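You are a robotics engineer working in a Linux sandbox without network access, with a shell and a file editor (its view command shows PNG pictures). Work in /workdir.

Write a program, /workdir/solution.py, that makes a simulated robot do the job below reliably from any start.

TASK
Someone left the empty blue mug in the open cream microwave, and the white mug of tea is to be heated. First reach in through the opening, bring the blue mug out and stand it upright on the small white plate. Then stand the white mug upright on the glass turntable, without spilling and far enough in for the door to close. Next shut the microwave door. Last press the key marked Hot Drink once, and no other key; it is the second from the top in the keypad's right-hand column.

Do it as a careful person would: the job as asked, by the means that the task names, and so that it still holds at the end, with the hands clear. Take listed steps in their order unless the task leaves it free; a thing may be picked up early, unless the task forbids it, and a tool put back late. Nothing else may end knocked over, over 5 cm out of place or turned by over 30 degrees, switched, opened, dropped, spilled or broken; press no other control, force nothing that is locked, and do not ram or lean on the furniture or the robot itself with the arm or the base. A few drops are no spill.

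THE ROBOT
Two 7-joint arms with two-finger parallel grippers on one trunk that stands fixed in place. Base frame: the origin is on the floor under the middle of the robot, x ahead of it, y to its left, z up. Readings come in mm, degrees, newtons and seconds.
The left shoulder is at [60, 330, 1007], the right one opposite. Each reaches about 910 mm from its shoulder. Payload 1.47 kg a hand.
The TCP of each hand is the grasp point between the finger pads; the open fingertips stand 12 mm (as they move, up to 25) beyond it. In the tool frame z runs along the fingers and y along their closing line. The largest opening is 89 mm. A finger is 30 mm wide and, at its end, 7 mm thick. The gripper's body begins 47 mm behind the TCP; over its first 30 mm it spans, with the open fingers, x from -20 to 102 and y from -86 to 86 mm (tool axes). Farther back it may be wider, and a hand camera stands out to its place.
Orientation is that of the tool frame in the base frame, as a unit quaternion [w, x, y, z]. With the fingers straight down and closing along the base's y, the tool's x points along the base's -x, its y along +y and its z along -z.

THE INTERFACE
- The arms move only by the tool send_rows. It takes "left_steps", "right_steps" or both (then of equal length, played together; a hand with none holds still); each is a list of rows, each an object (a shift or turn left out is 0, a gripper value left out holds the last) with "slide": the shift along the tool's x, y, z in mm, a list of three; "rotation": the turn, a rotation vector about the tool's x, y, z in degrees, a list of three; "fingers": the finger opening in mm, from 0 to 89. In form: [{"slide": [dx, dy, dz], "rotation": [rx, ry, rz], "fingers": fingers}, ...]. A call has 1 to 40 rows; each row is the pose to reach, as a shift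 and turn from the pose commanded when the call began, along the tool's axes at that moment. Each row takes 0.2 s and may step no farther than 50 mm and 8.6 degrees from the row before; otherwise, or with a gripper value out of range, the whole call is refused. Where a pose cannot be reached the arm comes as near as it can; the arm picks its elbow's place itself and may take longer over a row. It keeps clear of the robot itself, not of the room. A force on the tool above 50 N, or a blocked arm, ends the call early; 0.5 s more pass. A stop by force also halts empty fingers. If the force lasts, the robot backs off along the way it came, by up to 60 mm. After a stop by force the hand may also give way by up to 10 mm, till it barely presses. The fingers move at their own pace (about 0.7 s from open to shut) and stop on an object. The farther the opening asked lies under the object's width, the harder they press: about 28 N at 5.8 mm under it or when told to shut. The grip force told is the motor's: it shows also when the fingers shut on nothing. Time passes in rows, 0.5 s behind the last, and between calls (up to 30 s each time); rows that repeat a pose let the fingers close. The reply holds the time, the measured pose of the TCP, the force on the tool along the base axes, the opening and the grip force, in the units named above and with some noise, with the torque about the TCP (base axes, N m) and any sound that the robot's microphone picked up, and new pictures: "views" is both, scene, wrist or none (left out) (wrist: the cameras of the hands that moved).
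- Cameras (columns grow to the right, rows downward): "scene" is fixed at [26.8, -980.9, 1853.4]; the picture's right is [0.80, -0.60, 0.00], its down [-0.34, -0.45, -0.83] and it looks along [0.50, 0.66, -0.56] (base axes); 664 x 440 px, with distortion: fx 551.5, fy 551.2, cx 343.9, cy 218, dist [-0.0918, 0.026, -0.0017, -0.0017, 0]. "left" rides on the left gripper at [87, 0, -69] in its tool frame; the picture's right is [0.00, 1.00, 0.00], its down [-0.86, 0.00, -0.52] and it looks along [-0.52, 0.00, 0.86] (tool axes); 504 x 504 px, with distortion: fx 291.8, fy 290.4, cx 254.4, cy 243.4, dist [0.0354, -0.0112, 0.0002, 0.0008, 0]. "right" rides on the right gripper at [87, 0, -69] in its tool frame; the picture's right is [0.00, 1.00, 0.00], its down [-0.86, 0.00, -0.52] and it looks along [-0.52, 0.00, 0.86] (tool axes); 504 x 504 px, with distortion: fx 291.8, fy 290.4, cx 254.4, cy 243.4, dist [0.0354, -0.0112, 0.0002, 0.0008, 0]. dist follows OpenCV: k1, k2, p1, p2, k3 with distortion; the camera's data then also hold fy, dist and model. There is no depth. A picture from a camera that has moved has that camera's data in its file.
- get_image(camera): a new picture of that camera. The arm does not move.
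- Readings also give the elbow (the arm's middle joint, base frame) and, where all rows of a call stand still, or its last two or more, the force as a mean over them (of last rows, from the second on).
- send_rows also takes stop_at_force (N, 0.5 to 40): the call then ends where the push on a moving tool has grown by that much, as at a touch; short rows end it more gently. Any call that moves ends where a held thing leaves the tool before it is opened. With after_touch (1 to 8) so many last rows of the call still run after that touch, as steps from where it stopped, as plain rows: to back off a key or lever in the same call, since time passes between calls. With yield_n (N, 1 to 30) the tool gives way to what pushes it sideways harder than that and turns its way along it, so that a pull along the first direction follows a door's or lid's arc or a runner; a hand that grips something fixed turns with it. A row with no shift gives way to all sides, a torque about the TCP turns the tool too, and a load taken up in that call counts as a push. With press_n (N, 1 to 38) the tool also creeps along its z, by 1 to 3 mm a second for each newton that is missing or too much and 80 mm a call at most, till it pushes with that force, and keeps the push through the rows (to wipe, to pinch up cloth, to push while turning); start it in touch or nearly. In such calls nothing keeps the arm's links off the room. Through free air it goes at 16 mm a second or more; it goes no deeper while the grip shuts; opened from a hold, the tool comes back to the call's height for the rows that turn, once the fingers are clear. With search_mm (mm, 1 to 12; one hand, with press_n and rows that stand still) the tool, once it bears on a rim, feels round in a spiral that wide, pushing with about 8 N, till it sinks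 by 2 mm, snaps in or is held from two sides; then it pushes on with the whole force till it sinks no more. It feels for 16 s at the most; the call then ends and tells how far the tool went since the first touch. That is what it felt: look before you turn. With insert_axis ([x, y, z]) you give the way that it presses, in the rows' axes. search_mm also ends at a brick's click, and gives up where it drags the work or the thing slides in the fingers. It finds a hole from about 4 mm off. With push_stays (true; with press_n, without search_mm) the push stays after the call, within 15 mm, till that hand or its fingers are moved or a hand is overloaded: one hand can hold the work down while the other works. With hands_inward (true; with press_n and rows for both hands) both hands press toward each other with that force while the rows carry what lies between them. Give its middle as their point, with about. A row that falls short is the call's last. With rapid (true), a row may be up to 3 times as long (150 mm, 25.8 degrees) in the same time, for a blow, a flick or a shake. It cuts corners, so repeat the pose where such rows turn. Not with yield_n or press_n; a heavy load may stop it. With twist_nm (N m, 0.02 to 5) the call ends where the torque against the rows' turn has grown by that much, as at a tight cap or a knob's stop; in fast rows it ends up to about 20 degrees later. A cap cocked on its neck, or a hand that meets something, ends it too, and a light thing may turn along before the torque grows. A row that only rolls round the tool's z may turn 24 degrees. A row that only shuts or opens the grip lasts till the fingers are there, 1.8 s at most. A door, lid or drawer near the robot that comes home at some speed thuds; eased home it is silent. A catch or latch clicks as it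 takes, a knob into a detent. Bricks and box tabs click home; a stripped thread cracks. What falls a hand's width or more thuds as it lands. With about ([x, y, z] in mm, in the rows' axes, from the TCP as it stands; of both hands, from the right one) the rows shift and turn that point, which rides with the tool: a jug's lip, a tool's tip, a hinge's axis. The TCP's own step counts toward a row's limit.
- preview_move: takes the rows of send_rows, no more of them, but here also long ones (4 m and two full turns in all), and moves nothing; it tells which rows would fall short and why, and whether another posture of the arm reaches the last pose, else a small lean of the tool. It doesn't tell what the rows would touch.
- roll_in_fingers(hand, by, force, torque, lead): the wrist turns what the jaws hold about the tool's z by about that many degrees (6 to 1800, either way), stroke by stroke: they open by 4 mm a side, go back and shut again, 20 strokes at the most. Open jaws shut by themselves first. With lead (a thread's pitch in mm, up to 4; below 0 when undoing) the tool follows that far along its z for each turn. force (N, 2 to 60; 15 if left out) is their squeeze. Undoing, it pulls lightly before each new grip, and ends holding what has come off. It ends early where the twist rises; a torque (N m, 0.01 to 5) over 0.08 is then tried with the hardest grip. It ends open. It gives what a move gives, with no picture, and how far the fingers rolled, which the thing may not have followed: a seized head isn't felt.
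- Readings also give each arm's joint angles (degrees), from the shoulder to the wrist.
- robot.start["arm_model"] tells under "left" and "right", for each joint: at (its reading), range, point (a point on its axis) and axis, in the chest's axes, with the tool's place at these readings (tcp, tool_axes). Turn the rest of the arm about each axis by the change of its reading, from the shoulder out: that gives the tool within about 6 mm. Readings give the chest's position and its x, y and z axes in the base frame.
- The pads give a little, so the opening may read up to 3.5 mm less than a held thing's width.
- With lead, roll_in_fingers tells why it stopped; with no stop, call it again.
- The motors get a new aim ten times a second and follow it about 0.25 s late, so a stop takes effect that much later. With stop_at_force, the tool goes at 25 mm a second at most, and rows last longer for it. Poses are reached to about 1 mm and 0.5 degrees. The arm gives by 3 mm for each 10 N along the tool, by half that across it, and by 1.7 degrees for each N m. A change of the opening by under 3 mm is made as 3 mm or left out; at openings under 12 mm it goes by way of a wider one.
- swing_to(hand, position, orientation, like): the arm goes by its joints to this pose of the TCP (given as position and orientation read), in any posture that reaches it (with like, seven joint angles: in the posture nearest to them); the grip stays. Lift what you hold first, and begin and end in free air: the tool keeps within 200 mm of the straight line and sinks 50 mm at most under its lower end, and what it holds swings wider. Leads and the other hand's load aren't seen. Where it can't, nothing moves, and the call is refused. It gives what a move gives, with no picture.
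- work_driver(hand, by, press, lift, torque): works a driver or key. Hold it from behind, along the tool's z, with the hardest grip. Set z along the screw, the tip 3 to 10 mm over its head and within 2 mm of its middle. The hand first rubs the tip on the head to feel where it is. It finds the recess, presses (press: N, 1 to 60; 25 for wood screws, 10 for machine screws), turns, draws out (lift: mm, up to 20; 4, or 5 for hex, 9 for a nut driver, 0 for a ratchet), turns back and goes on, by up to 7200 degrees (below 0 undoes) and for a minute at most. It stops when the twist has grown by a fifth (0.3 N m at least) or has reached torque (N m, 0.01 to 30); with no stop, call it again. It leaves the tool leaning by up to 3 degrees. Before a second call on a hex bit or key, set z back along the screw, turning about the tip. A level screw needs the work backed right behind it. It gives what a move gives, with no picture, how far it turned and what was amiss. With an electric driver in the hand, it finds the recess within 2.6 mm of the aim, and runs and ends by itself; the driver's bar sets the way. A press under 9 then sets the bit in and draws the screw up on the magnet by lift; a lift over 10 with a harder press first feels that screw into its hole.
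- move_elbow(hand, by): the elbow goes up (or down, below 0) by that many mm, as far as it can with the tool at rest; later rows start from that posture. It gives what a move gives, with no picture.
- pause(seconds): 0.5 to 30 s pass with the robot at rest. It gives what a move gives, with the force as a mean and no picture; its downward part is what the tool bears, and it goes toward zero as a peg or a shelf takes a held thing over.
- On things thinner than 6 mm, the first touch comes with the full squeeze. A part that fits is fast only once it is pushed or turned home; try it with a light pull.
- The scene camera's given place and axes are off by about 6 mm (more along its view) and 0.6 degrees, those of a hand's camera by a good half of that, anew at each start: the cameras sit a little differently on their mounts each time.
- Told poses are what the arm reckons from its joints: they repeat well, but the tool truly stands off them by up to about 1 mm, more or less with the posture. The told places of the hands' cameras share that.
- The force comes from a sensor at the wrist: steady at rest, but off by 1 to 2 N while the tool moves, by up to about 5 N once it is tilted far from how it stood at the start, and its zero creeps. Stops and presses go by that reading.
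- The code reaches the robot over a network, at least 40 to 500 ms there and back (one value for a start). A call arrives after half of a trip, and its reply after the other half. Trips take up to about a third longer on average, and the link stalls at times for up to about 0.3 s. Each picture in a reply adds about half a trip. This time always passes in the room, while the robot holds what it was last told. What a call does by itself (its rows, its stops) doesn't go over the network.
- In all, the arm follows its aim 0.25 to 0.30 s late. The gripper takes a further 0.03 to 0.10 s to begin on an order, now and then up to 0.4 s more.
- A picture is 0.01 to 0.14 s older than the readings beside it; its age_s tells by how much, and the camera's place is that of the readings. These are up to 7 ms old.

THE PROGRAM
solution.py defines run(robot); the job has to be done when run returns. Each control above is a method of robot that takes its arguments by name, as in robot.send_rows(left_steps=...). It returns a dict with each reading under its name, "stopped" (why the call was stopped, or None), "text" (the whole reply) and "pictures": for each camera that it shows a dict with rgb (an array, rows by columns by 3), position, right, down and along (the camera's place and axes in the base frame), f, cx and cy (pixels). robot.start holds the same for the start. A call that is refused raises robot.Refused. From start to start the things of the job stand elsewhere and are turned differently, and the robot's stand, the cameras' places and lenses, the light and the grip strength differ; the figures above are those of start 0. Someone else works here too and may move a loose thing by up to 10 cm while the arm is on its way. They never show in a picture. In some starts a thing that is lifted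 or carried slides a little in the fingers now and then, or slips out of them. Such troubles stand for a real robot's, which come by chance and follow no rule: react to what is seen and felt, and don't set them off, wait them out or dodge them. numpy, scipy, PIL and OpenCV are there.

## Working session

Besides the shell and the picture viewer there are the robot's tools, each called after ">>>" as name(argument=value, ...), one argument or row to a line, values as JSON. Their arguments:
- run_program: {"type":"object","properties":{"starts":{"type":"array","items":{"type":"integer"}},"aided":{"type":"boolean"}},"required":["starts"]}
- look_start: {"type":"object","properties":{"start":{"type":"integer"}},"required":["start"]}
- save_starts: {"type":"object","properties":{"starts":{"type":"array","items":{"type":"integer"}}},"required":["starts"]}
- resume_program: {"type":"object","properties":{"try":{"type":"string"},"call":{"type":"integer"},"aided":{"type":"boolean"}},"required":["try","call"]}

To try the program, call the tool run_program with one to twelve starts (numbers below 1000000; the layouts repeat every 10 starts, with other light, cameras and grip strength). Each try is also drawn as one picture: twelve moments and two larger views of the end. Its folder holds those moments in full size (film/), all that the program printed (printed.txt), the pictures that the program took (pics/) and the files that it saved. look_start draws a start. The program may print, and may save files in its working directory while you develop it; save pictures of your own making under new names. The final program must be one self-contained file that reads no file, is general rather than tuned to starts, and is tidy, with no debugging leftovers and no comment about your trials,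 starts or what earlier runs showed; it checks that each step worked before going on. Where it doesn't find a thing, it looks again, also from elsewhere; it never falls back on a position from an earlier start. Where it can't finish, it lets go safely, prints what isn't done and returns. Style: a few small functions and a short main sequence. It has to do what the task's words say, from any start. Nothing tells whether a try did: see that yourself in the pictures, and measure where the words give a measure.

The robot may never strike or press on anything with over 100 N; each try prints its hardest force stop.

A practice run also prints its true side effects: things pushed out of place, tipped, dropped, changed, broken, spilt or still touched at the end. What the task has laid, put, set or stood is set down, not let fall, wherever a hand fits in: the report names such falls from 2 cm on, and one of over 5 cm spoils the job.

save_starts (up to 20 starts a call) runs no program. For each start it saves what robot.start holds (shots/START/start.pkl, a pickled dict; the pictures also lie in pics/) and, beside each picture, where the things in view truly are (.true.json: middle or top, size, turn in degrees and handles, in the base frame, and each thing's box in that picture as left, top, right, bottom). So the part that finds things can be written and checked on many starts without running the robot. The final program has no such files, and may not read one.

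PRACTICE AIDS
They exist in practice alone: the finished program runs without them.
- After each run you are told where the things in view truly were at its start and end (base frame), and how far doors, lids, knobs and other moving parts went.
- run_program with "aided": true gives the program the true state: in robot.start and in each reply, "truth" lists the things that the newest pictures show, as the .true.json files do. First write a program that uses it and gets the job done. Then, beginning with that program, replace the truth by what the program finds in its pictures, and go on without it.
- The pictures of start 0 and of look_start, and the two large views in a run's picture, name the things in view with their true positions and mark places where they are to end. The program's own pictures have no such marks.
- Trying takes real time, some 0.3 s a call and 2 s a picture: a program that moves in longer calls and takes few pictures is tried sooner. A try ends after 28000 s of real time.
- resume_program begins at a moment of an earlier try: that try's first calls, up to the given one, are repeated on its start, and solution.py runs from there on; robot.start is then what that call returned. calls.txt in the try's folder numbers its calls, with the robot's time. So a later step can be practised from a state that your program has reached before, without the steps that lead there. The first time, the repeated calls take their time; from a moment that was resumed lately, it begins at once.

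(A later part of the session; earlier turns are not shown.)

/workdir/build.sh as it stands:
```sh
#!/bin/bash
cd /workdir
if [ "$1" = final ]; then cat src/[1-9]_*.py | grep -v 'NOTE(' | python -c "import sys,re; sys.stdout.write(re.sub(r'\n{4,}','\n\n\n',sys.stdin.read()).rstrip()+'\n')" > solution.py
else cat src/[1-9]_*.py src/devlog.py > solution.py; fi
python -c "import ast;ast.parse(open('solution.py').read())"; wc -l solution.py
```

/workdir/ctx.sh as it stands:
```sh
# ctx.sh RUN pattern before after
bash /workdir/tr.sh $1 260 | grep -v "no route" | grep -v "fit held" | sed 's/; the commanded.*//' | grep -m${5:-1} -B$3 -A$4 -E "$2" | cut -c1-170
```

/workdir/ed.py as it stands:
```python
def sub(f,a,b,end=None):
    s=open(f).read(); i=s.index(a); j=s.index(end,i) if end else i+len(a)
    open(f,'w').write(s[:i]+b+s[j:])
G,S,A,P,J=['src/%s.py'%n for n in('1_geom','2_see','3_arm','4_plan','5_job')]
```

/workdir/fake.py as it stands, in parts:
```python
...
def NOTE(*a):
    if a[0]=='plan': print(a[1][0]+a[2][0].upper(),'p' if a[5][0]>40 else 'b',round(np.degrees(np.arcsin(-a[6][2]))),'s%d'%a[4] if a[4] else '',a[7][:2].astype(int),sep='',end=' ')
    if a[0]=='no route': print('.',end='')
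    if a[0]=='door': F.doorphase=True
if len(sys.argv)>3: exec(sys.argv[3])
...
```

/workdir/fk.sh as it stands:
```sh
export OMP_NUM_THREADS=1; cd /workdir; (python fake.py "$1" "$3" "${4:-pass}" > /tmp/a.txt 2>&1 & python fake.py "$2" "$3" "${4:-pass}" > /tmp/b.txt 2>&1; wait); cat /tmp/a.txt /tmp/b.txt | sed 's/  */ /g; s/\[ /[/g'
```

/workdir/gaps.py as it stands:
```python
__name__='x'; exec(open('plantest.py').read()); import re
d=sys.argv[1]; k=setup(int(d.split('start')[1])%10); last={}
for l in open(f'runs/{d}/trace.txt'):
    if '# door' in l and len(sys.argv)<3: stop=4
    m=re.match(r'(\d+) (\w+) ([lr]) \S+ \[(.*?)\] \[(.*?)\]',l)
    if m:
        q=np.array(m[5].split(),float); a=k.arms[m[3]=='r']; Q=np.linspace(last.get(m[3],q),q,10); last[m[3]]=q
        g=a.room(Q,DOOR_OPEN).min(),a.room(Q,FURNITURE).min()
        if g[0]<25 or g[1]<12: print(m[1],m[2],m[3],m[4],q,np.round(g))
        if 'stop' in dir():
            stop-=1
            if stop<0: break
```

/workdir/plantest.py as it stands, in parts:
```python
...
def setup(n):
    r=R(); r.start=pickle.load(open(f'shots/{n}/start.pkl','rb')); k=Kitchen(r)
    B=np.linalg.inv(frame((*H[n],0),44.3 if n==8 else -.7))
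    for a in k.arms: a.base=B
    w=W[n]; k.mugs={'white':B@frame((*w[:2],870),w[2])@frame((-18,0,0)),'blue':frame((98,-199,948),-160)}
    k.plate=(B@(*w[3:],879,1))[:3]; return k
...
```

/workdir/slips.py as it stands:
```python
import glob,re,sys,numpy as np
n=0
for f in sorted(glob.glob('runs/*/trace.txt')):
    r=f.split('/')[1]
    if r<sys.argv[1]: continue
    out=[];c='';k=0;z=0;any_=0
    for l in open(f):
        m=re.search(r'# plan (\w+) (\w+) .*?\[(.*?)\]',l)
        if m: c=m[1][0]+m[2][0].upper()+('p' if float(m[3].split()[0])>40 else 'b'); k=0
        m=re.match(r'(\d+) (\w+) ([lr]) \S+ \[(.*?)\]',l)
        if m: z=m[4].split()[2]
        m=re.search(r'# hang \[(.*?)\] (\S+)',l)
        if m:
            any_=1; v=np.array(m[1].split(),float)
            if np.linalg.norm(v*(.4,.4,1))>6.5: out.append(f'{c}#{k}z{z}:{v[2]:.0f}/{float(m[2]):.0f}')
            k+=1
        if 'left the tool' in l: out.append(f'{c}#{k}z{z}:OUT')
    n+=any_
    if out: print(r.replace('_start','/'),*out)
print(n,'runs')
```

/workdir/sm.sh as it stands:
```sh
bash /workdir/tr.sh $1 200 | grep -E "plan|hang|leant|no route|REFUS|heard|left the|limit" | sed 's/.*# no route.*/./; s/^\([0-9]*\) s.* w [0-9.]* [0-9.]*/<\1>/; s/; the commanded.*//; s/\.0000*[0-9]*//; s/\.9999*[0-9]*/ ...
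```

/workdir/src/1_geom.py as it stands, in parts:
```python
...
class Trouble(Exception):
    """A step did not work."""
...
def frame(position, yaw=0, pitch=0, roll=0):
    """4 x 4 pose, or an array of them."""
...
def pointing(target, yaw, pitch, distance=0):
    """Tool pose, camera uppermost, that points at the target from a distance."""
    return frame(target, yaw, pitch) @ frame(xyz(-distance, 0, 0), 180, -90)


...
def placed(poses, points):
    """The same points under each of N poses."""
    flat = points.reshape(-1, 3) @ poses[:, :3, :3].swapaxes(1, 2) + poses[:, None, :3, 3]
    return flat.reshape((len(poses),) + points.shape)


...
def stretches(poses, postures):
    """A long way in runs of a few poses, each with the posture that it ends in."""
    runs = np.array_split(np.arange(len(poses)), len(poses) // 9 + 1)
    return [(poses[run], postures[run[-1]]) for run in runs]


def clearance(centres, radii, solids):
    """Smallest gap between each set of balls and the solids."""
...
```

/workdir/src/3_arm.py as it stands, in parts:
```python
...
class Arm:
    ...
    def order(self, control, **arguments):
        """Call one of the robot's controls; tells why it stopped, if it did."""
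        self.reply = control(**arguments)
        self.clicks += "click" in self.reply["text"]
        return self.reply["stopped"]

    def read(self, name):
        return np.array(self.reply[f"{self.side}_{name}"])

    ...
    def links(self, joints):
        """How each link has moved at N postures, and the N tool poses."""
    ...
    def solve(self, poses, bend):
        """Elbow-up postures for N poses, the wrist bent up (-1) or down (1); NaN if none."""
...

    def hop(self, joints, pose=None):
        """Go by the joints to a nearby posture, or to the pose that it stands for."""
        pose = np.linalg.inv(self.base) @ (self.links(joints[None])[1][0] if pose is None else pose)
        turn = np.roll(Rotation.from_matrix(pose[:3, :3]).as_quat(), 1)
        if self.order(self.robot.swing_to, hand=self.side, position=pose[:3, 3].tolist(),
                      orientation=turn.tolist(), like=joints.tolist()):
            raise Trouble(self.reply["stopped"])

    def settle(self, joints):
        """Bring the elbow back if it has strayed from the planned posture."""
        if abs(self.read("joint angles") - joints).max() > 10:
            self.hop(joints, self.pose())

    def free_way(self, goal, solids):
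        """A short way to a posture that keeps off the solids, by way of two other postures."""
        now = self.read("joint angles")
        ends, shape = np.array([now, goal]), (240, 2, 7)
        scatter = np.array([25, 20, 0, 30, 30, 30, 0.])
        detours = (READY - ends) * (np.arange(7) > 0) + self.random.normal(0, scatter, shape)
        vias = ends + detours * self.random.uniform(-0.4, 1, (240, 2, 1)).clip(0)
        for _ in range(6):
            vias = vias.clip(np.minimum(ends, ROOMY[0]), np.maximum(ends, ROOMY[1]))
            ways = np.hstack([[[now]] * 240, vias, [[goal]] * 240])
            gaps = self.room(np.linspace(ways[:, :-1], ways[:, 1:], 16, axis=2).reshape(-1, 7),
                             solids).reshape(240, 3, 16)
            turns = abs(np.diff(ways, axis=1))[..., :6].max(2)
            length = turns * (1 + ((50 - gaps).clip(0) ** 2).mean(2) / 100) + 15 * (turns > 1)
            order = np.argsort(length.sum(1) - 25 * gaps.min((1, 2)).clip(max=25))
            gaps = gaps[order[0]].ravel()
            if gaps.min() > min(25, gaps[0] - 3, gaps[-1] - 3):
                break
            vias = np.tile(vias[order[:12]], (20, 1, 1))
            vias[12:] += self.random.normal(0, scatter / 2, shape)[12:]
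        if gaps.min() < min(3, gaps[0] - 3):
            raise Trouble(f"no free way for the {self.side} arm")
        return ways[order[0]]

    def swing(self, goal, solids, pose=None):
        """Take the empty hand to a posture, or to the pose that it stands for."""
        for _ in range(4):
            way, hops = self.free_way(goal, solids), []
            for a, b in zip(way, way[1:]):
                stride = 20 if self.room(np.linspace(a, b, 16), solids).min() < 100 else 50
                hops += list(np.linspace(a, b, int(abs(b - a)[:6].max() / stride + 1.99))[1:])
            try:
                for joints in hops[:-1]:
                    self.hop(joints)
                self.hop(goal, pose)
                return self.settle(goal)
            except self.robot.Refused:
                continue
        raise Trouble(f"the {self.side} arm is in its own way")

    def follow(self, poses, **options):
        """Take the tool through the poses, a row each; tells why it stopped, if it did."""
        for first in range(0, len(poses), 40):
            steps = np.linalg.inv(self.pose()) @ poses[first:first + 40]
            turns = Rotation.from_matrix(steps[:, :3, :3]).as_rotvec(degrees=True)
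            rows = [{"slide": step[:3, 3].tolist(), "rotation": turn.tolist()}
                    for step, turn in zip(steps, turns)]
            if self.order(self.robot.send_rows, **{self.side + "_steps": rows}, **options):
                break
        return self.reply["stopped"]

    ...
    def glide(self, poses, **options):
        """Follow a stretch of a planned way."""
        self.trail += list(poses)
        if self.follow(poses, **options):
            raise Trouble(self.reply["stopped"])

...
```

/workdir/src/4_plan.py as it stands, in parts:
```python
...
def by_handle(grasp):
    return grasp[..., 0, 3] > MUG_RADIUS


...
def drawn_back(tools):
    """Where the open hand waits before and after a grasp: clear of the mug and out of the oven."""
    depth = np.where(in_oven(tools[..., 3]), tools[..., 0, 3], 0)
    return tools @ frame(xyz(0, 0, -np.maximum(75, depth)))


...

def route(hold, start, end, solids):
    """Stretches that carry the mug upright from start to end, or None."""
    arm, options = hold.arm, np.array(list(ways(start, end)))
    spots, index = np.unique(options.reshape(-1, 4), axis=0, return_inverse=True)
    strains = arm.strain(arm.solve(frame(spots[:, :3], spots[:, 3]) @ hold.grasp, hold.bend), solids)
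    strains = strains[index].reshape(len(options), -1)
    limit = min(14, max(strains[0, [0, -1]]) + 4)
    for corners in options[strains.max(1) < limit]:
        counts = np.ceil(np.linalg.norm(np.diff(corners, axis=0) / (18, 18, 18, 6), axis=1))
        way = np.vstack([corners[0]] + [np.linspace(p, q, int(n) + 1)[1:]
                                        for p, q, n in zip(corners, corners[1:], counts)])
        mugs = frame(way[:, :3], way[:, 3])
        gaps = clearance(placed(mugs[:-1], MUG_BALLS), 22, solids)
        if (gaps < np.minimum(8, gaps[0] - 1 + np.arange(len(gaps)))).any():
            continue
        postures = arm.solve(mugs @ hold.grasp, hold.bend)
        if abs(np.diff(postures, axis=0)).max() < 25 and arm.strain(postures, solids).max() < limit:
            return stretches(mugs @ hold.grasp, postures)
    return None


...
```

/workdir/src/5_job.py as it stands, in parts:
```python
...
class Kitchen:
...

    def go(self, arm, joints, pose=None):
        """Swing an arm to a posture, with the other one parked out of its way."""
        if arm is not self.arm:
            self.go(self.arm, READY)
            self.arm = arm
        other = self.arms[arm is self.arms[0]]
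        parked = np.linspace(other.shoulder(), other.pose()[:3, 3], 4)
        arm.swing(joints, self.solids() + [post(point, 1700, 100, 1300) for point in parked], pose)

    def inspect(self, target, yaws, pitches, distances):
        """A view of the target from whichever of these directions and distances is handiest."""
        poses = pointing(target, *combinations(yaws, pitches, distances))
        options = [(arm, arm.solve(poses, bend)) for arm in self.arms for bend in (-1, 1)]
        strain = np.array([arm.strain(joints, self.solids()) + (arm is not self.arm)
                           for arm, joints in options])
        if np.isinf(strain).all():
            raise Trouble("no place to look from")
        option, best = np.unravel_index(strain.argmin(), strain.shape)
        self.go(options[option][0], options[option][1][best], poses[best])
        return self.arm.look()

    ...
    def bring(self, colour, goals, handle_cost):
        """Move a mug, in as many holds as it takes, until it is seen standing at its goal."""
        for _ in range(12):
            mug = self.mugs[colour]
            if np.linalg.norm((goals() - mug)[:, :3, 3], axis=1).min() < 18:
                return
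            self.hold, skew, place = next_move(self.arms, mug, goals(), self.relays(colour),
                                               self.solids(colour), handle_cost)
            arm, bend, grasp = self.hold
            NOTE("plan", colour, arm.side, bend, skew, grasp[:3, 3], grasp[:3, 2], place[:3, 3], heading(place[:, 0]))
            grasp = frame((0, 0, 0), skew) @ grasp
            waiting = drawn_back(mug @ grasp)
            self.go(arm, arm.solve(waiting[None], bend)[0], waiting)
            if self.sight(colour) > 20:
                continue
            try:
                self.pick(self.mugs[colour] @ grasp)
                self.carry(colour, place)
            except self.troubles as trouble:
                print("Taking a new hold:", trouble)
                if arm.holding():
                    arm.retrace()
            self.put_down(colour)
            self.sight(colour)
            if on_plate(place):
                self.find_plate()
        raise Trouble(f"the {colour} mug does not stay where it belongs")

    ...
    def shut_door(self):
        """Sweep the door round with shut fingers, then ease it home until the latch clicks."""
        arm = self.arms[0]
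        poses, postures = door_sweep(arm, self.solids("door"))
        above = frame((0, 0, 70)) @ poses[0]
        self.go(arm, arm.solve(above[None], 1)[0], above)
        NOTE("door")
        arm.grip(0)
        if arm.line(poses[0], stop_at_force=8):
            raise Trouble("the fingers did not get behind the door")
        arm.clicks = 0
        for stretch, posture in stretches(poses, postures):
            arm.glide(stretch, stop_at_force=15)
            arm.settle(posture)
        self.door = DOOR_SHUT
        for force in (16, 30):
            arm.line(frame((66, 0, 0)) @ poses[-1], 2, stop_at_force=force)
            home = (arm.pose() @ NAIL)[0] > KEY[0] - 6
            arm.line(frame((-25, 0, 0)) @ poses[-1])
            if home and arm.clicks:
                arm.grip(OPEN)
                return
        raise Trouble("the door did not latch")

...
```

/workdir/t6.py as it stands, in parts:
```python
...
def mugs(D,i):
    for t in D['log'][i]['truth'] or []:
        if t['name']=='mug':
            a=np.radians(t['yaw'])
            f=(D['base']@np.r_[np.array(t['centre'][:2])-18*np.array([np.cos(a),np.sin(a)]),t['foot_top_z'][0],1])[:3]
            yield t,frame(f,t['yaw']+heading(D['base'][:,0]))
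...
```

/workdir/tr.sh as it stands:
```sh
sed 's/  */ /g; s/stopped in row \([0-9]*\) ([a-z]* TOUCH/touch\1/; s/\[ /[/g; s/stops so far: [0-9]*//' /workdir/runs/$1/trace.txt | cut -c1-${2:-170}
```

```bash
cd /workdir; cat > e_tmp.py <<'EOF'
from ed import *
sub(P,'''def route(hold, start, end, solids):''','''def along(corners, rise):
    """Mug poses from corner to corner, a row apart and rising by no more than so much in each."""
    legs = np.diff(corners, axis=0)
    counts = np.ceil(np.maximum(np.linalg.norm(legs / (18, 18, 18, 6), axis=1), legs[:, 2] / rise))
    way = np.vstack([corners[0]] + [np.linspace(p, q, int(n) + 1)[1:]
                                    for p, q, n in zip(corners, corners[1:], counts)])
    return frame(way[:, :3], way[:, 3])


def route(hold, start, end, solids):''')
sub(P,'''        counts = np.ceil(np.linalg.norm(np.diff(corners''','''        mugs = along(corners, 3 if by_handle(hold.grasp) else 18)   # pinched, it may swing down
''','''        gaps = clearance(placed(mugs[:-1]''')
EOF
python e_tmp.py; rm e_tmp.py; sed -n '/^def route/,/return None/p' src/4_plan.py; bash fk.sh 0357 1689 "[0]"; ./build.sh
```

```text
def route(hold, start, end, solids):
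    """Stretches that carry the mug upright from start to end, or None."""
    arm, options = hold.arm, np.array(list(ways(start, end)))
    spots, index = np.unique(options.reshape(-1, 4), axis=0, return_inverse=True)
    strains = arm.strain(arm.solve(frame(spots[:, :3], spots[:, 3]) @ hold.grasp, hold.bend), solids)
    strains = strains[index].reshape(len(options), -1)
    limit = min(14, max(strains[0, [0, -1]]) + 4)
    for corners in options[strains.max(1) < limit]:
        mugs = along(corners, 3 if by_handle(hold.grasp) else 18)   # pinched, it may swing down
        gaps = clearance(placed(mugs[:-1], MUG_BALLS), 22, solids)
        if (gaps < np.minimum(8, gaps[0] - 1 + np.arange(len(gaps)))).any():
            continue
        postures = arm.solve(mugs @ hold.grasp, hold.bend)
        if abs(np.diff(postures, axis=0)).max() < 25 and arm.strain(postures, solids).max() < limit:
            return stretches(mugs @ hold.grasp, postures)
    return None
0 bLp15[-115 -330] bRb72[71 -773] .wRb90[-165 -638] .wLb10[125 -217] gap 15 left [69. -217. 1022.] t 273 hops 85 cpu 42
3 bLp15[-115 -330] bRb55[54 -726] .wRb90[-115 -650] .wLb10[125 -217] gap 15 left [69. -217. 1022.] t 270 hops 80 cpu 44
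5 bLp10[-115 -490] bRp35[185 -697] wRb72[-115 -570] wLb10[125 -192] gap 8 left [82. -192. 1023.] t 286 hops 85 cpu 54
7 bLp10[-115 -250] bRp20[155 -690] wRb72[-115 -570] wLb10[125 -192] gap 8 left [82. -192. 1023.] t 284 hops 85 cpu 48
1 bLp20[87 -715] .wRb90[-115 -570] .wLb10[125 -217] gap 9 left [-91. -591. 980.] t 251 hops 81 cpu 39
6 bRp20[267 -704] wRb55[-115 -570] wLb10[125 -217] gap 15 left [69. -217. 1022.] t 259 hops 90 cpu 38
8 bLp20[134 -784] ......wLb10[125 -192] gap 12 left [69. -193. 1022.] t 210 hops 66 cpu 31
9 bRp15[260 -763] ..wLb90[-115 -570] .wLb10[125 -217] gap 15 left [69. -217. 1022.] t 259 hops 90 cpu 50
1010 solution.py
```

>>> run_program(
  starts=[107,27,36,7],
  aided=true,
)

```text
start 107: the program ran to its end; ended at 401 s after 201 calls; force stops 0; side effects: none; picture: runs/022_start107/film.png
truly, at the start (base frame, mm): mug middle [863.0, 194.0, 996.0], turned -160.0 degrees; side plate middle [931.0, -291.0, 880.0], turned -130.0 degrees; mug middle [656.0, -118.0, 917.0], turned 146.0 degrees; microwave door middle [587.0, 397.0, 1039.0], turned to 90.0 degrees (shut 0.0, open 100.0); hot drink key middle [764.0, -67.0, 1068.0], slid to -0.0 (shut 0.0, open 1.0)
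truly, at the end (base frame, mm): mug middle [917.0, -289.0, 924.0], turned 178.0 degrees; side plate middle [931.0, -291.0, 880.0], turned -130.0 degrees; mug middle [923.0, 173.0, 996.0], turned -30.0 degrees; microwave door middle [788.0, 204.0, 1039.0], turned to 0.0 degrees (shut 0.0, open 100.0); hot drink key middle [764.0, -67.0, 1068.0], slid to -0.0 (shut 0.0, open 1.0)
truly, parts that move: microwave door turns from 0 (shut) to 100 (open) degrees: 90 at the start, -0 to 90 on the way, 0 at the end; hot drink key slides from 0 (shut) to 1 (open) mm: -0 at the start, -0 to -0 on the way, -0 at the end; one key slides from 0 (shut) to 1 (open) mm: -0 at the start, -0 to -0 on the way, -0 at the end; power level key slides from 0 (shut) to 1 (open) mm: -0 at the start, -0 to -0 on the way, -0 at the end; two key slides from 0 (shut) to 1 (open) mm: -0 at the start, -0 to -0 on the way, -0 at the end; four key slides from 0 (shut) to 1 (open) mm: -0 at the start, -0 to -0 on the way, -0 at the end; three key slides from 0 (shut) to 1 (open) mm: -0 at the start, -0 to -0 on the way, -0 at the end; five key slides from 0 (shut) to 1 (open) mm: -0 at the start, -0 to -0 on the way, -0 at the end

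start 27: the program ran to its end; ended at 385 s after 199 calls; force stops 0; side effects: none; picture: runs/022_start27/film.png
truly, at the start (base frame, mm): mug middle [863.0, 194.0, 996.0], turned -160.0 degrees; side plate middle [931.0, -291.0, 880.0], turned -130.0 degrees; mug middle [656.0, -118.0, 917.0], turned 146.0 degrees; microwave door middle [587.0, 397.0, 1039.0], turned to 90.0 degrees (shut 0.0, open 100.0); hot drink key middle [764.0, -67.0, 1068.0], slid to -0.0 (shut 0.0, open 1.0)
truly, at the end (base frame, mm): mug middle [915.0, -294.0, 924.0], turned -179.0 degrees; side plate middle [931.0, -291.0, 880.0], turned -130.0 degrees; mug middle [923.0, 198.0, 996.0], turned -26.0 degrees; microwave door middle [788.0, 204.0, 1039.0], turned to 0.0 degrees (shut 0.0, open 100.0); hot drink key middle [764.0, -67.0, 1068.0], slid to -0.0 (shut 0.0, open 1.0)
truly, parts that move: microwave door turns from 0 (shut) to 100 (open) degrees: 90 at the start, -0 to 90 on the way, 0 at the end; hot drink key slides from 0 (shut) to 1 (open) mm: -0 at the start, -0 to -0 on the way, -0 at the end; one key slides from 0 (shut) to 1 (open) mm: -0 at the start, -0 to -0 on the way, -0 at the end; power level key slides from 0 (shut) to 1 (open) mm: -0 at the start, -0 to -0 on the way, -0 at the end; two key slides from 0 (shut) to 1 (open) mm: -0 at the start, -0 to -0 on the way, -0 at the end; four key slides from 0 (shut) to 1 (open) mm: -0 at the start, -0 to -0 on the way, -0 at the end; three key slides from 0 (shut) to 1 (open) mm: -0 at the start, -0 to -0 on the way, -0 at the end; five key slides from 0 (shut) to 1 (open) mm: -0 at the start, -0 to -0 on the way, -0 at the end

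start 36: the program ran to its end; ended at 371 s after 180 calls; force stops 0; side effects: none; picture: runs/022_start36/film.png
truly, at the start (base frame, mm): mug middle [763.0, 194.0, 996.0], turned -160.0 degrees; side plate middle [943.0, -307.0, 880.0], turned 78.0 degrees; mug middle [580.0, -130.0, 917.0], turned -127.0 degrees; microwave door middle [487.0, 397.0, 1039.0], turned to 90.0 degrees (shut 0.0, open 100.0); hot drink key middle [664.0, -67.0, 1068.0], slid to -0.0 (shut 0.0, open 1.0); reheat key middle [664.0, -67.0, 1094.0], slid to -0.0 (shut 0.0, open 1.0); one key middle [665.0, -16.0, 1076.0], slid to -0.0 (shut 0.0, open 1.0); power level key middle [665.0, -30.0, 1096.0], slid to -0.0 (shut 0.0, open 1.0); two key middle [665.0, -30.0, 1076.0], slid to -0.0 (shut 0.0, open 1.0); four key middle [665.0, -16.0, 1056.0], slid to -0.0 (shut 0.0, open 1.0); three key middle [664.0, -44.0, 1076.0], slid to -0.0 (shut 0.0, open 1.0); five key middle [665.0, -30.0, 1056.0], slid to -0.0 (shut 0.0, open 1.0); seven key middle [665.0, -16.0, 1035.0], slid to -0.0 (shut 0.0, open 1.0); six key middle [664.0, -44.0, 1056.0], slid to -0.0 (shut 0.0, open 1.0); eight key middle [665.0, -30.0, 1035.0], slid to -0.0 (shut 0.0, open 1.0); soup key middle [664.0, -67.0, 1045.0], slid to -0.0 (shut 0.0, open 1.0)
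truly, at the end (base frame, mm): mug middle [925.0, -305.0, 924.0], turned 164.0 degrees; side plate middle [943.0, -307.0, 880.0], turned 78.0 degrees; mug middle [821.0, 174.0, 996.0], turned -27.0 degrees; microwave door middle [688.0, 204.0, 1039.0], turned to 0.0 degrees (shut 0.0, open 100.0); hot drink key middle [664.0, -67.0, 1068.0], slid to -0.0 (shut 0.0, open 1.0); left wall cupboard door middle [659.0, 225.0, 1758.0], turned to 0.0 degrees (shut 0.0, open 108.0); mug middle [744.0, 19.0, 1465.0], turned -92.0 degrees
truly, parts that move: microwave door turns from 0 (shut) to 100 (open) degrees: 90 at the start, -0 to 90 on the way, 0 at the end; hot drink key slides from 0 (shut) to 1 (open) mm: -0 at the start, -0 to -0 on the way, -0 at the end; reheat key slides from 0 (shut) to 1 (open) mm: -0 at the start, -0 to -0 on the way, -0 at the end; one key slides from 0 (shut) to 1 (open) mm: -0 at the start, -0 to -0 on the way, -0 at the end; power level key slides from 0 (shut) to 1 (open) mm: -0 at the start, -0 to -0 on the way, -0 at the end; two key slides from 0 (shut) to 1 (open) mm: -0 at the start, -0 to -0 on the way, -0 at the end; four key slides from 0 (shut) to 1 (open) mm: -0 at the start, -0 to -0 on the way, -0 at the end; three key slides from 0 (shut) to 1 (open) mm: -0 at the start, -0 to -0 on the way, -0 at the end

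start 7: the program ran to its end; ended at 409 s after 200 calls; force stops 1, the hardest at 54 N; side effects: none; picture: runs/022_start7/film.png
truly, at the start (base frame, mm): mug middle [863.0, 194.0, 996.0], turned -160.0 degrees; side plate middle [931.0, -291.0, 880.0], turned -130.0 degrees; mug middle [656.0, -118.0, 917.0], turned 146.0 degrees; microwave door middle [587.0, 397.0, 1039.0], turned to 90.0 degrees (shut 0.0, open 100.0); hot drink key middle [764.0, -67.0, 1068.0], slid to -0.0 (shut 0.0, open 1.0); reheat key middle [764.0, -67.0, 1094.0], slid to -0.0 (shut 0.0, open 1.0); power level key middle [765.0, -30.0, 1096.0], slid to -0.0 (shut 0.0, open 1.0); three key middle [764.0, -44.0, 1076.0], slid to -0.0 (shut 0.0, open 1.0); two key middle [765.0, -30.0, 1076.0], slid to -0.0 (shut 0.0, open 1.0); one key middle [765.0, -16.0, 1076.0], slid to -0.0 (shut 0.0, open 1.0); six key middle [764.0, -44.0, 1056.0], slid to -0.0 (shut 0.0, open 1.0); soup key middle [764.0, -67.0, 1045.0], slid to -0.0 (shut 0.0, open 1.0); five key middle [765.0, -30.0, 1056.0], slid to -0.0 (shut 0.0, open 1.0); four key middle [765.0, -16.0, 1056.0], slid to -0.0 (shut 0.0, open 1.0); nine key middle [764.0, -44.0, 1035.0], slid to -0.0 (shut 0.0, open 1.0); baked potato key middle [764.0, -67.0, 1023.0], slid to -0.0 (shut 0.0, open 1.0)
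truly, at the end (base frame, mm): mug middle [916.0, -291.0, 924.0], turned -179.0 degrees; side plate middle [931.0, -291.0, 880.0], turned -130.0 degrees; mug middle [672.0, -183.0, 917.0], turned -61.0 degrees; microwave turntable top [942.0, 207.0, 948.0], turned -90.0 degrees; microwave door middle [587.0, 397.0, 1039.0], turned to 90.0 degrees (shut 0.0, open 100.0); hot drink key middle [764.0, -67.0, 1068.0], slid to -0.0 (shut 0.0, open 1.0)
truly, parts that move: microwave door turns from 0 (shut) to 100 (open) degrees: 90 at the start, 90 to 90 on the way, 90 at the end; hot drink key slides from 0 (shut) to 1 (open) mm: -0 at the start, -0 to -0 on the way, -0 at the end; reheat key slides from 0 (shut) to 1 (open) mm: -0 at the start, -0 to -0 on the way, -0 at the end; power level key slides from 0 (shut) to 1 (open) mm: -0 at the start, -0 to -0 on the way, -0 at the end; three key slides from 0 (shut) to 1 (open) mm: -0 at the start, -0 to -0 on the way, -0 at the end; two key slides from 0 (shut) to 1 (open) mm: -0 at the start, -0 to -0 on the way, -0 at the end; one key slides from 0 (shut) to 1 (open) mm: -0 at the start, -0 to -0 on the way, -0 at the end; six key slides from 0 (shut) to 1 (open) mm: -0 at the start, -0 to -0 on the way, -0 at the end
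Stopped: stopped (left hand): the force on the tool passed its limit at 54 N (the readings are from after the stop); the commanded pose is now the measured one. Not done: stand the white mug on the turntable; shut the door; press Hot Drink
```

```bash
cd /workdir; python slips.py 022; bash sm.sh 022_start107 | cut -c1-600
```

```text
022/107 bRp#5z1053:-7/4 wRb#1z962:-13/4
022/27 bRp#8z1007:-7/3
022/36 bRp#3z1054:-8/5 wRb#0z958:-6/5
022/7 bRp#2z1000:-54/26 bRp#3z1006:7/3 bRp#8z1005:-7/4
4 runs
 
 blue left -1 0 [71.3 0. 61.5] [-1. 0. -0.2] [-115. -330. 870.] 180.0 [0.1 0.7 0.3] 1.1 [0.9 1.5 0.5] 1.3 [-0. 0.9 0.6] 1.2 [-0.2 1. 0.3] 1.1 [-0.4 0.6 0.6] 0.9 [0.4 0.3 -0. ] 1.1 
 blue right -1 0 [70.7 0. 65.7] [-0.9 0. -0.3] [149.7 -689.1 879. ] 180.0 [-1.6 -0.3 0.8] 0.1 [-1.1 -0.1 0.1] 0.4 [-2. 0.1 -0.4] 0.4 [-1.5 0. 0.9] 0.1 [-1.6 -0.2 0.6] 0.3 [-5.3 0.6 -6.7] 4.3 [-0.1 -0.2 0.6] 4.1 [-0.9 -0.1 0.4] 4.5 [-0.3 -0.4 0.6] 4.1 [-0.4 -0.2 0.1] 4.2 . . 
 white right 1 0 [0. 0. 74.] [-0.3 0. -1. ] [-115. -570. 870.] -59 [0.3 -0.5 -2.5] 0.3 [4.4 0.4 -12.6] 3.5 [-0.1 0. -0.2] 3.7 [-0.6 1.5 -0.1] 4.3 [-1.8 0.6 -0.5] 4.2 
 white left -1 0 [-1.6 -1.1 51.1] [0.8 0.6 -0.1] [125. -217. 948.] -30 [0.3 0.1 0.7] 0.1 [0.6 -0.1 0.9] 0.1 [0.8 0.3 0.5] 0.2 [1.1 0.1 0.9] 0.5 [1.1 0.4 0.9] 0.2 [0.7 0.3 0.8] 0.2 <185> heard: click touch28 <195> a touch in row 18; it went on from row 25 heard: click 
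```

```bash
cd /workdir; bash ctx.sh 022_start7 "its limit" 16 8 | cut -c1-130; ls runs/022_start7/film
```

```text
179 send_ r 357.9 [675 -187 1014] [0 43 14 49 8 95 -109] F [-0.2 0. -0.6] w 88.8 0.1 
180 PIC 48 r ('m', 672, -183, 917, -61, 0)
 # fit refine_mug [-117.9 -571.6 870.9 -59.9] 0.54
 # plan white left -1 0 [-1.6 -1.1 51.1] [0.8 0.6 -0.1] [125. -217. 948.] -30.00000000000003
181 swing r 375.3 [656 -278 1040] [-5 30 12 64 0 90 -94] F [-0.2 0. -0.4] w 88.8 0.0 
182 swing r 376.7 [617 -370 1067] [-10 18 10 78 -8 85 -79] F [-0.8 -0.3 0.2] w 88.8 0.1 
183 swing r 378.1 [593 -354 1164] [-8 2 9 87 -6 78 -59] F [0.2 -0.4 -1.1] w 88.8 0.0 
184 swing r 379.4 [549 -340 1254] [-5 -14 5 95 -4 71 -39] F [-0.3 0. -0.2] w 88.8 0.2 
185 swing r 380.8 [489 -332 1332] [-2 -29 2 102 -2 65 -19] F [-0.2 0. 0.2] w 88.8 0.0 
186 swing r 382.1 [416 -330 1395] [0 -45 0 110 0 58 0] F [-0.1 -0.5 -0.4] w 88.8 0.0 
187 swing l 384.6 [496 199 1309] [14 -34 1 118 9 43 -1] F [1.6 -1.4 1.5] w 88.3 0.0 
188 swing l 385.9 [510 64 1200] [28 -23 1 126 18 27 -2] F [1.9 -1.5 1. ] w 88.3 0.0 
189 swing l 388.0 [468 -41 1076] [42 -12 1 134 26 12 -3] F [1.4 -0.9 0.8] w 88.3 0.1 
190 swing l 390.0 [391 -94 950] [51 -2 7 142 35 -4 -4] F [1.4 -0.8 0.4] w 88.3 0.0 
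191 swing l 391.4 [486 -129 957] [54 16 2 128 37 -24 -10] F [2.1 -2. 1.1] w 88.3 0.1 
192 swing l 393.5 [556 -142 950] [53 34 0 116 32 -43 -10] F [1.9 -1.7 1.4] w 88.3 0.0 
193 swing l 396.0 [618 -58 911] [89 61 -50 114 43 -37 63] F [-1.1 -1.5 6.1] w 89.3 0.7 , the hardest at 54 N stopped (left hand): 
194 swing l 398.5 [596 -100 950] [87 49 -43 112 45 -35 54] F [2.1 -1.7 2.1] w 88.3 0.1 , the hardest at 54 N
195 swing l 400.4 [570 -140 1006] [89 39 -42 113 42 -31 53] F [2.2 -1.6 1.8] w 88.3 0.1 , the hardest at 54 N
196 swing l 402.5 [632 -70 1055] [72 22 -34 112 35 -13 41] F [1.9 -1.3 1.9] w 88.3 0.1 , the hardest at 54 N
197 swing l 403.8 [653 23 1148] [56 6 -27 111 26 4 31] F [1.8 -1.5 1.5] w 88.3 0.1 , the hardest at 54 N
198 swing l 405.9 [625 136 1256] [34 -11 -15 111 18 22 21] F [1.9 -1.4 1.2] w 88.3 0.0 , the hardest at 54 N
199 swing l 407.3 [540 247 1345] [17 -28 -8 111 9 40 10] F [1.7 -1.8 1.6] w 88.3 0.1 , the hardest at 54 N
200 swing l 408.6 [416 329 1395] [0 -45 0 110 0 58 0] F [1.2 -1.3 2. ] w 88.3 0.0 , the hardest at 54 N
00_0s.png
01_18s.png
02_46s.png
03_72s.png
04_101s.png
05_119s.png
06_151s.png
07_180s.png
08_225s.png
09_265s.png
10_341s.png
11_409s.png
```

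```bash
cd /workdir; cat > hops.py <<'EOF'
import glob,re,sys,numpy as np
n=0
for f in sorted(glob.glob('runs/*/trace.txt')):
    r=f.split('/')[1]
    if r<sys.argv[1]: continue
    last={}
    for l in open(f):
        m=re.match(r'(\d+) (\w+) ([lr]) (\S+) \[(.*?)\] \[(.*?)\]',l)
        if m:
            q=np.array(m[6].split(),float); p=last.get(m[3],q); last[m[3]]=q
            if m[2]=='swing':
                n+=1
                if abs(q[2])>abs(p[2])+int(sys.argv[2]): print(r.replace('_start','/'),m[1],m[3],m[5].split(),p.astype(int).tolist(),q.astype(int).tolist())
        if 'REFUSED' in l: print(r,l.strip()[:70])
print(n)
EOF
python hops.py 011 12 | tr -d "',"; cat src/x_swing.py
```

```text
011_start19 109 swing_to REFUSED it found no way there; nothing moved
011/7 23 r [413 102 1349] [46 -45 1 105 1 85 -1] [22 -14 21 95 26 46 -18]
012/19 13 l [655 286 1030] [8 -16 1 140 16 -14 -10] [-16 22 35 135 29 -63 -23]
012_start19 23 swing_to REFUSED it found no way there; nothing moved
012/7 52 r [580 -119 1377] [0 -45 0 110 0 58 0] [-11 -20 26 105 50 25 -29]
012/8 3 r [416 -330 1395] [26 -13 2 72 -1 93 -62] [-86 -23 34 64 -129 -86 152]
014/19 13 l [655 286 1030] [8 -16 0 140 16 -13 -10] [-16 22 35 136 28 -64 -23]
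014/19 81 r [668 114 1199] [41 3 3 99 34 10 -28] [70 27 -36 82 88 1 -61]
014/20 27 l [583 77 1084] [23 -19 0 127 27 8 -11] [26 0 13 136 45 -31 -23]
014/21 13 l [655 286 1030] [8 -16 1 140 17 -13 -10] [-16 22 35 135 28 -64 -24]
014/23 13 l [756 287 1030] [6 -1 1 122 17 -11 -13] [-13 36 33 112 28 -56 -34]
014/23 99 l [605 -100 935] [38 19 1 130 9 -30 1] [18 44 25 116 -2 -56 -16]
014/26 113 l [377 385 1424] [21 -25 -2 127 27 13 -13] [62 -32 -17 74 128 -78 -154]
014/28 3 r [416 -330 1396] [27 -8 3 65 -2 96 -61] [-88 -23 34 63 -128 -86 151]
016/19 13 l [655 286 1031] [8 -16 0 140 16 -13 -10] [-16 22 35 135 29 -63 -24]
017/22 185 l [540 -42 1113] [33 -8 4 130 29 -10 -19] [32 1 19 126 57 -23 -42]
017/25 134 l [603 -126 927] [45 32 1 120 16 -44 -3] [87 75 -64 111 9 -56 58]
020/35 135 l [607 -126 935] [45 28 1 122 18 -37 -5] [23 48 28 109 13 -58 -26]
020/36 82 r [483 60 1071] [30 -9 2 118 -31 33 33] [36 -1 15 114 -45 46 66]
020/37 134 l [593 -132 927] [52 34 1 117 31 -44 -9] [102 98 -86 115 2 -39 95]
020_start37 143 swing_to REFUSED it found no way there; nothing moved
021/102 44 l [691 228 1016] [25 22 0 120 64 -48 -21] [10 39 24 108 54 -74 -38]
022/107 144 l [595 -138 926] [53 34 0 115 32 -43 -10] [11 78 65 97 9 -77 -65]
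022/7 193 l [618 -58 911] [53 34 0 116 32 -43 -10] [89 61 -50 114 43 -37 63]
3231

def _run(robot):
    k=Kitchen(robot); k.wake(); k.find_oven(); arm=k.arms[0]
    P=pointing((130,-192,1008),8,8,160); g=arm.solve(P[None],-1)[0]
    def show(t,g): print(t,g.round().astype(int),arm.read("joint angles").round().astype(int),arm.read("elbow").round(),[l for l in arm.reply['text'].split('\n') if not l.startswith(('left','right','chest'))])
    k.go(arm,g,P); show('first',g)
    arm.hop(g,P); show('again',g)
    arm.hop(g); show('fk',g)
    for yaw,pitch,d in ((8,8,180),(8,8,220),(8,15,220),(20,8,220),(20,8,160),(14,8,160),(8,8,160),(0,8,160),(-8,8,160),(0,15,160),(0,22,190)):
        P=pointing((130,-192,1008),yaw,pitch,d); g=arm.solve(P[None],-1)[0]
        try: arm.hop(g,P); show((yaw,pitch,d),g)
        except robot.Refused as e: print(e)
```

```bash
cd /workdir; cat > hops2.py <<'EOF'
import glob,re,sys,numpy as np
Q={'swing':[],'send_':[]}
for f in sorted(glob.glob('runs/*/trace.txt')):
    for l in open(f):
        m=re.match(r'(\d+) (\w+) ([lr]) (\S+) \[(.*?)\] \[(.*?)\]',l)
        if m and m[2] in Q and len(m[6].split())==7: Q[m[2]].append(np.r_[np.array(m[6].split(),float),m[3]=='r'])
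for k,q in Q.items():
    q=np.array(q); print(k)
    for a in range(-60,60,10):
        s=q[(q[:,6]>=a)&(q[:,6]<a+10)]; print(a,len(s),np.sort(s[:,5])[:8].astype(int))
EOF
python hops2.py; bash tr.sh 022_start107 110 | grep -E "^14[3-9] " | grep -v PIC
python - <<'EOF'
__name__='x'; exec(open('plantest.py').read())
k=setup(7); a=k.arms[0]
g=pointing((0,0,51),35,4,2); m=frame((-117.9,-571.6,870),-59.9)
for P in (drawn_back(m@g),m@g): print(a.solve(P[None],-1))
print(a.limits)
EOF
```

```text
swing
-60 58 [-57 -57 -57 -56 -56 -56 -56 -56]
-50 143 [-71 -61 -61 -60 -59 -59 -59 -58]
-40 193 [-74 -69 -69 -63 -61 -61 -59 -58]
-30 287 [-87 -66 -65 -64 -64 -64 -63 -63]
-20 412 [-79 -76 -75 -73 -69 -68 -68 -67]
-10 705 [-83 -80 -80 -80 -80 -79 -78 -77]
0 825 [-88 -82 -82 -81 -81 -80 -80 -79]
10 166 [-60 -60 -60 -60 -57 -57 -42 -42]
20 122 [-36  10  10  18  18  20  20  21]
30 91 [-49 -49 -24   4  14  22  23  24]
40 65 [-64 -64 -57 -57 -38 -30 -13  24]
50 35 [-63 -63 -56 -44 -35 -31  23  26]
send_
-60 100 [-56 -56 -56 -56 -56 -56 -54 -54]
-50 248 [-74 -73 -73 -69 -68 -60 -60 -60]
-40 123 [-72 -72 -68 -66 -66 -65 -65 -64]
-30 141 [-88 -85 -80 -74 -74 -74 -70 -67]
-20 221 [-82 -82 -81 -81 -79 -77 -77 -77]
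-10 460 [-88 -87 -86 -86 -86 -85 -84 -84]
0 265 [-89 -88 -86 -86 -86 -85 -85 -85]
10 60 [-74 -73 -72 -71 -68 -68 -67 -67]
20 32 [-37 -36 -33   2  20  22  26  27]
30 32 [-32 -32 -30  17  18  22  22  22]
40 14 [-44  17  21  23  23  27  30  42]
50 19 [-44 -40 -36 -36 -36 -36 -36 -36]
143 swing l 277.1 [558 -146 950] [53 34 0 115 32 -43 -10] F [0.1 0.1 0. ] w 88.4 0.1 
144 swing l 279.2 [595 -138 926] [11 78 65 97 9 -77 -65] F [0. 0.3 0.1] w 88.4 0.2 
145 swing l 282.4 [595 -138 925] [51 52 0 102 29 -64 -12] F [0.2 0.2 0.2] w 88.4 0.0 
147 send_ l 284.4 [598 -140 926] [51 53 0 101 30 -63 -12] F [-0.1 0.2 -0.2] w 88.4 0.0 
148 send_ l 288.0 [665 -171 922] [50 63 -3 80 30 -52 -16] F [0.4 0.3 0.6] w 88.4 0.0 
149 send_ l 290.4 [665 -171 921] [50 63 -3 80 30 -52 -16] F [0.2 0.2 0.1] w 78.5 27.5 
[[ 51.3  51.5   0.  103.9  28.8 -64.  -11.6]]
[[ 48.5  61.9   0.   82.4  28.8 -53.7 -16.4]]
[[-175. -116. -175.   -3. -175.  -95. -175.]
 [ 175.  118.  175.  181.  175.  178.  175.]]
```

```bash
cd /workdir; cp -r src src_bak_021; cat > e_tmp.py <<'EOF'
from ed import *
sub(A,'''    def hop(self, joints, pose=None):''','''    def settle(self, joints):
        """Bring the elbow back if it has strayed from the planned posture."""
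        if abs(self.read("joint angles") - joints).max() > 10:
            NOTE("drift", (self.read("joint angles") - joints).round())
            if self.order(self.robot.swing_to, hand=self.side, like=joints.tolist(),
                          position=self.read("position").tolist(),
                          orientation=self.read("orientation").tolist()):
                raise Trouble(self.reply["stopped"])

''','    def free_way')
sub(A,'''    def swing(self, goal, solids, pose=None):''','''    def swing(self, goal, solids):
        """Take the empty hand to a posture."""
        way = self.free_way(goal, solids)
        postures = np.linspace(way[:-1], way[1:], 400, axis=1).reshape(-1, 7)
        poses = self.links(postures)[1]
        gone = np.linalg.norm(np.diff(poses, axis=0) * (220, 220, 220, 1), axis=(1, 2)).cumsum()
        rows = np.searchsorted(gone, np.linspace(0, gone[-1], int(gone[-1] / 38) + 2)[1:])
        for stretch, posture in stretches(poses[rows], postures[rows]):
            self.glide(stretch)
            self.settle(posture)
        self.trail = []

''','    def follow')
sub(J,'def go(self, arm, joints, pose=None):','def go(self, arm, joints):')
sub(J,'for point in parked], pose)','for point in parked])')
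sub(J,'options[option][1][best], poses[best])','options[option][1][best])')
sub(J,'''            waiting = drawn_back(mug @ grasp)
            self.go(arm, arm.solve(waiting[None], bend)[0], waiting)
''','''            self.go(arm, arm.solve(drawn_back(mug @ grasp)[None], bend)[0])
''')
sub(J,'''        above = frame((0, 0, 70)) @ poses[0]
        self.go(arm, arm.solve(above[None], 1)[0], above)
''','''        self.go(arm, arm.solve(frame((0, 0, 70)) @ poses[:1], 1)[0])
''')
EOF
python e_tmp.py; rm e_tmp.py; sed -i "s/    if a\[0\]=='door': F.doorphase=True/&\n    if a[0]=='drift' and abs(a[1]).max()>20: print('d%d'%abs(a[1]).max(),end=' ')/" fake.py; bash fk.sh 0357 1689 "[0]"; ./build.sh
```

```text
0 bLp15[-115 -330] d31 d27 bRb72[71 -773] .wRb90[-165 -638] .wLb10[125 -217] d22 d37 d21 gap 15 left [69. -217. 1022.] t 274 hops 18 cpu 33
3 bLp15[-115 -330] d31 bRb55[54 -726] .wRb90[-115 -650] .wLb10[125 -217] d49 d26 gap 15 left [69. -217. 1022.] t 272 hops 15 cpu 39
5 d24 bLp10[-115 -490] bRp35[185 -697] d24 d29 d26 wRb72[-115 -570] wLb10[125 -192] d21 d32 gap 8 left [82. -192. 1023.] t 299 hops 21 cpu 45
7 d23 bLp10[-115 -250] bRp20[155 -690] wRb72[-115 -570] wLb10[125 -192] d32 gap 8 left [82. -192. 1023.] t 303 hops 22 cpu 39
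1 bLp20[87 -715] d22 .wRb90[-115 -570] .wLb10[125 -217] d23 d28 gap 9 left [-91. -591. 980.] t 272 hops 21 cpu 32
6 bRp20[267 -704] d23 d33 d22 wRb55[-115 -570] wLb10[125 -217] d21 d24 gap 15 left [69. -217. 1022.] t 260 hops 20 cpu 38
8 d31 d25 d35 bLp20[134 -784] d22 d26 d21 d30 ......wLb10[125 -192] d25 d28 d22 d21 gap 12 left [69. -193. 1022.] t 244 hops 28 cpu 26
9 bRp15[260 -763] d24 d37 ..wLb90[-115 -570] .wLb10[125 -217] d23 d27 gap 15 left [69. -217. 1022.] t 257 hops 19 cpu 48
1000 solution.py
```

>>> run_program(
  starts=[7,8],
  aided=true,
)

```text
start 7: the program ran to its end; ended at 444 s after 194 calls; force stops 0; side effects: none; picture: runs/023_start7/film.png
truly, at the start (base frame, mm): mug middle [863.0, 194.0, 996.0], turned -160.0 degrees; side plate middle [931.0, -291.0, 880.0], turned -130.0 degrees; mug middle [656.0, -118.0, 917.0], turned 146.0 degrees; microwave door middle [587.0, 397.0, 1039.0], turned to 90.0 degrees (shut 0.0, open 100.0); hot drink key middle [764.0, -67.0, 1068.0], slid to -0.0 (shut 0.0, open 1.0); reheat key middle [764.0, -67.0, 1094.0], slid to -0.0 (shut 0.0, open 1.0); power level key middle [765.0, -30.0, 1096.0], slid to -0.0 (shut 0.0, open 1.0); three key middle [764.0, -44.0, 1076.0], slid to -0.0 (shut 0.0, open 1.0); two key middle [765.0, -30.0, 1076.0], slid to -0.0 (shut 0.0, open 1.0); one key middle [765.0, -16.0, 1076.0], slid to -0.0 (shut 0.0, open 1.0); six key middle [764.0, -44.0, 1056.0], slid to -0.0 (shut 0.0, open 1.0); soup key middle [764.0, -67.0, 1045.0], slid to -0.0 (shut 0.0, open 1.0); five key middle [765.0, -30.0, 1056.0], slid to -0.0 (shut 0.0, open 1.0); four key middle [765.0, -16.0, 1056.0], slid to -0.0 (shut 0.0, open 1.0); nine key middle [764.0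, -44.0, 1035.0], slid to -0.0 (shut 0.0, open 1.0); baked potato key middle [764.0, -67.0, 1023.0], slid to -0.0 (shut 0.0, open 1.0)
truly, at the end (base frame, mm): mug middle [917.0, -290.0, 924.0], turned -178.0 degrees; side plate middle [931.0, -291.0, 880.0], turned -130.0 degrees; mug middle [919.0, 197.0, 996.0], turned -47.0 degrees; microwave door middle [788.0, 204.0, 1039.0], turned to 0.0 degrees (shut 0.0, open 100.0); hot drink key middle [764.0, -67.0, 1068.0], slid to -0.0 (shut 0.0, open 1.0)
truly, parts that move: microwave door turns from 0 (shut) to 100 (open) degrees: 90 at the start, -0 to 90 on the way, 0 at the end; hot drink key slides from 0 (shut) to 1 (open) mm: -0 at the start, -0 to -0 on the way, -0 at the end; reheat key slides from 0 (shut) to 1 (open) mm: -0 at the start, -0 to -0 on the way, -0 at the end; power level key slides from 0 (shut) to 1 (open) mm: -0 at the start, -0 to -0 on the way, -0 at the end; three key slides from 0 (shut) to 1 (open) mm: -0 at the start, -0 to -0 on the way, -0 at the end; two key slides from 0 (shut) to 1 (open) mm: -0 at the start, -0 to -0 on the way, -0 at the end; one key slides from 0 (shut) to 1 (open) mm: -0 at the start, -0 to -0 on the way, -0 at the end; six key slides from 0 (shut) to 1 (open) mm: -0 at the start, -0 to -0 on the way, -0 at the end

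start 8: the program ran to its end; ended at 346 s after 134 calls; force stops 0; side effects: none; picture: runs/023_start8/film.png
truly, at the start (base frame, mm): mug middle [473.0, 747.0, 996.0], turned -115.0 degrees; side plate middle [915.0, 371.0, 880.0], turned -114.0 degrees; mug middle [565.0, 324.0, 917.0], turned 113.0 degrees; microwave door middle [134.0, 696.0, 1039.0], turned to 90.0 degrees (shut 0.0, open 100.0); hot drink key middle [588.0, 493.0, 1068.0], slid to -0.0 (shut 0.0, open 1.0)
truly, at the end (base frame, mm): mug middle [898.0, 361.0, 924.0], turned -155.0 degrees; side plate middle [915.0, 371.0, 880.0], turned -114.0 degrees; mug middle [492.0, 804.0, 996.0], turned 104.0 degrees; microwave door middle [412.0, 701.0, 1039.0], turned to 0.0 degrees (shut 0.0, open 100.0); hot drink key middle [588.0, 493.0, 1068.0], slid to -0.0 (shut 0.0, open 1.0); power level key middle [562.0, 519.0, 1096.0], slid to -0.0 (shut 0.0, open 1.0); reheat key middle [588.0, 493.0, 1094.0], slid to -0.0 (shut 0.0, open 1.0); three key middle [572.0, 510.0, 1076.0], slid to -0.0 (shut 0.0, open 1.0); two key middle [562.0, 519.0, 1076.0], slid to -0.0 (shut 0.0, open 1.0); one key middle [552.0, 529.0, 1076.0], slid to -0.0 (shut 0.0, open 1.0); six key middle [572.0, 510.0, 1056.0], slid to -0.0 (shut 0.0, open 1.0); five key middle [562.0, 519.0, 1056.0], slid to -0.0 (shut 0.0, open 1.0); four key middle [552.0, 529.0, 1056.0], slid to -0.0 (shut 0.0, open 1.0); soup key middle [588.0, 493.0, 1045.0], slid to -0.0 (shut 0.0, open 1.0); nine key middle [572.0, 510.0, 1035.0], slid to -0.0 (shut 0.0, open 1.0); eight key middle [562.0, 519.0, 1035.0], slid to -0.0 (shut 0.0, open 1.0)
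truly, parts that move: microwave door turns from 0 (shut) to 100 (open) degrees: 90 at the start, -0 to 90 on the way, 0 at the end; hot drink key slides from 0 (shut) to 1 (open) mm: -0 at the start, -0 to -0 on the way, -0 at the end; power level key slides from 0 (shut) to 1 (open) mm: -0 at the start, -0 to -0 on the way, -0 at the end; one key slides from 0 (shut) to 1 (open) mm: -0 at the start, -0 to -0 on the way, -0 at the end; two key slides from 0 (shut) to 1 (open) mm: -0 at the start, -0 to -0 on the way, -0 at the end; four key slides from 0 (shut) to 1 (open) mm: -0 at the start, -0 to -0 on the way, -0 at the end; three key slides from 0 (shut) to 1 (open) mm: -0 at the start, -0 to -0 on the way, -0 at the end; five key slides from 0 (shut) to 1 (open) mm: -0 at the start, -0 to -0 on the way, -0 at the end
```

```bash
cd /workdir; cat > drift.sh <<'EOF'
for r in $(ls /workdir/runs | grep "^$1"); do echo -n "$r: "; python - $r <<'PY'
import sys,re,numpy as np
L=open(f'/workdir/runs/{sys.argv[1]}/trace.txt').read().split('\n'); q=None;out=[]
for i,l in enumerate(L):
    m=re.match(r'(\d+) (\w+) ([lr]) (\S+) \[(.*?)\] \[(.*?)\]',l)
    if m: q=np.array(m[6].split(),float)
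    if '# drift' in l:
        d=np.array(re.search(r'\[(.*)\]',l)[1].split(),float); m=re.match(r'(\d+) (\w+) ([lr]) (\S+) \[(.*?)\] \[(.*?)\]',L[i+1])
        e=abs(np.array(m[6].split(),float)-(q-d)).max() if m else 999
        out.append('%d'%abs(d).max()+('>%d'%e if e>6 else '')+('@'+L[i+1].split()[0] if abs(d).max()>35 or e>6 else ''))
print(*out)
PY
done
EOF
bash drift.sh 023; python gaps.py 023_start7 | cut -c1-90; grep -c "short" runs/023*/trace.txt
```

```text
023_start7: 19 12>12@18 26 10 14>14@25 18>8@28 14 13 11 13 21 14 10 12 29 20 10 34
023_start8: 11 26 22 33 18 10 12 17>17@36 20 40@68 14 14 15>15@85 28 12 27 30 13 33 12 36@122 18 11
161 send_ l  904  210 1015 [ 26.  64. -20.  58.  52. -22. -27.] [35.  5.]
173 send_ l  465  514 1178 [-35. -29.   0. 124.  30.  56. -50.] [20. 85.]
174 send_ l  446  420 1177 [-32. -41.   5. 132.  32.  59. -48.] [-20.  85.]
175 send_ l  461  313 1178 [-26. -42.  13. 132.  36.  59. -46.] [-20. 116.]
176 swing l  462  313 1178 [ -6. -41.   0. 133.  21.  53. -35.] [  2. 143.]
runs/023_start7/trace.txt:0
runs/023_start8/trace.txt:0
```

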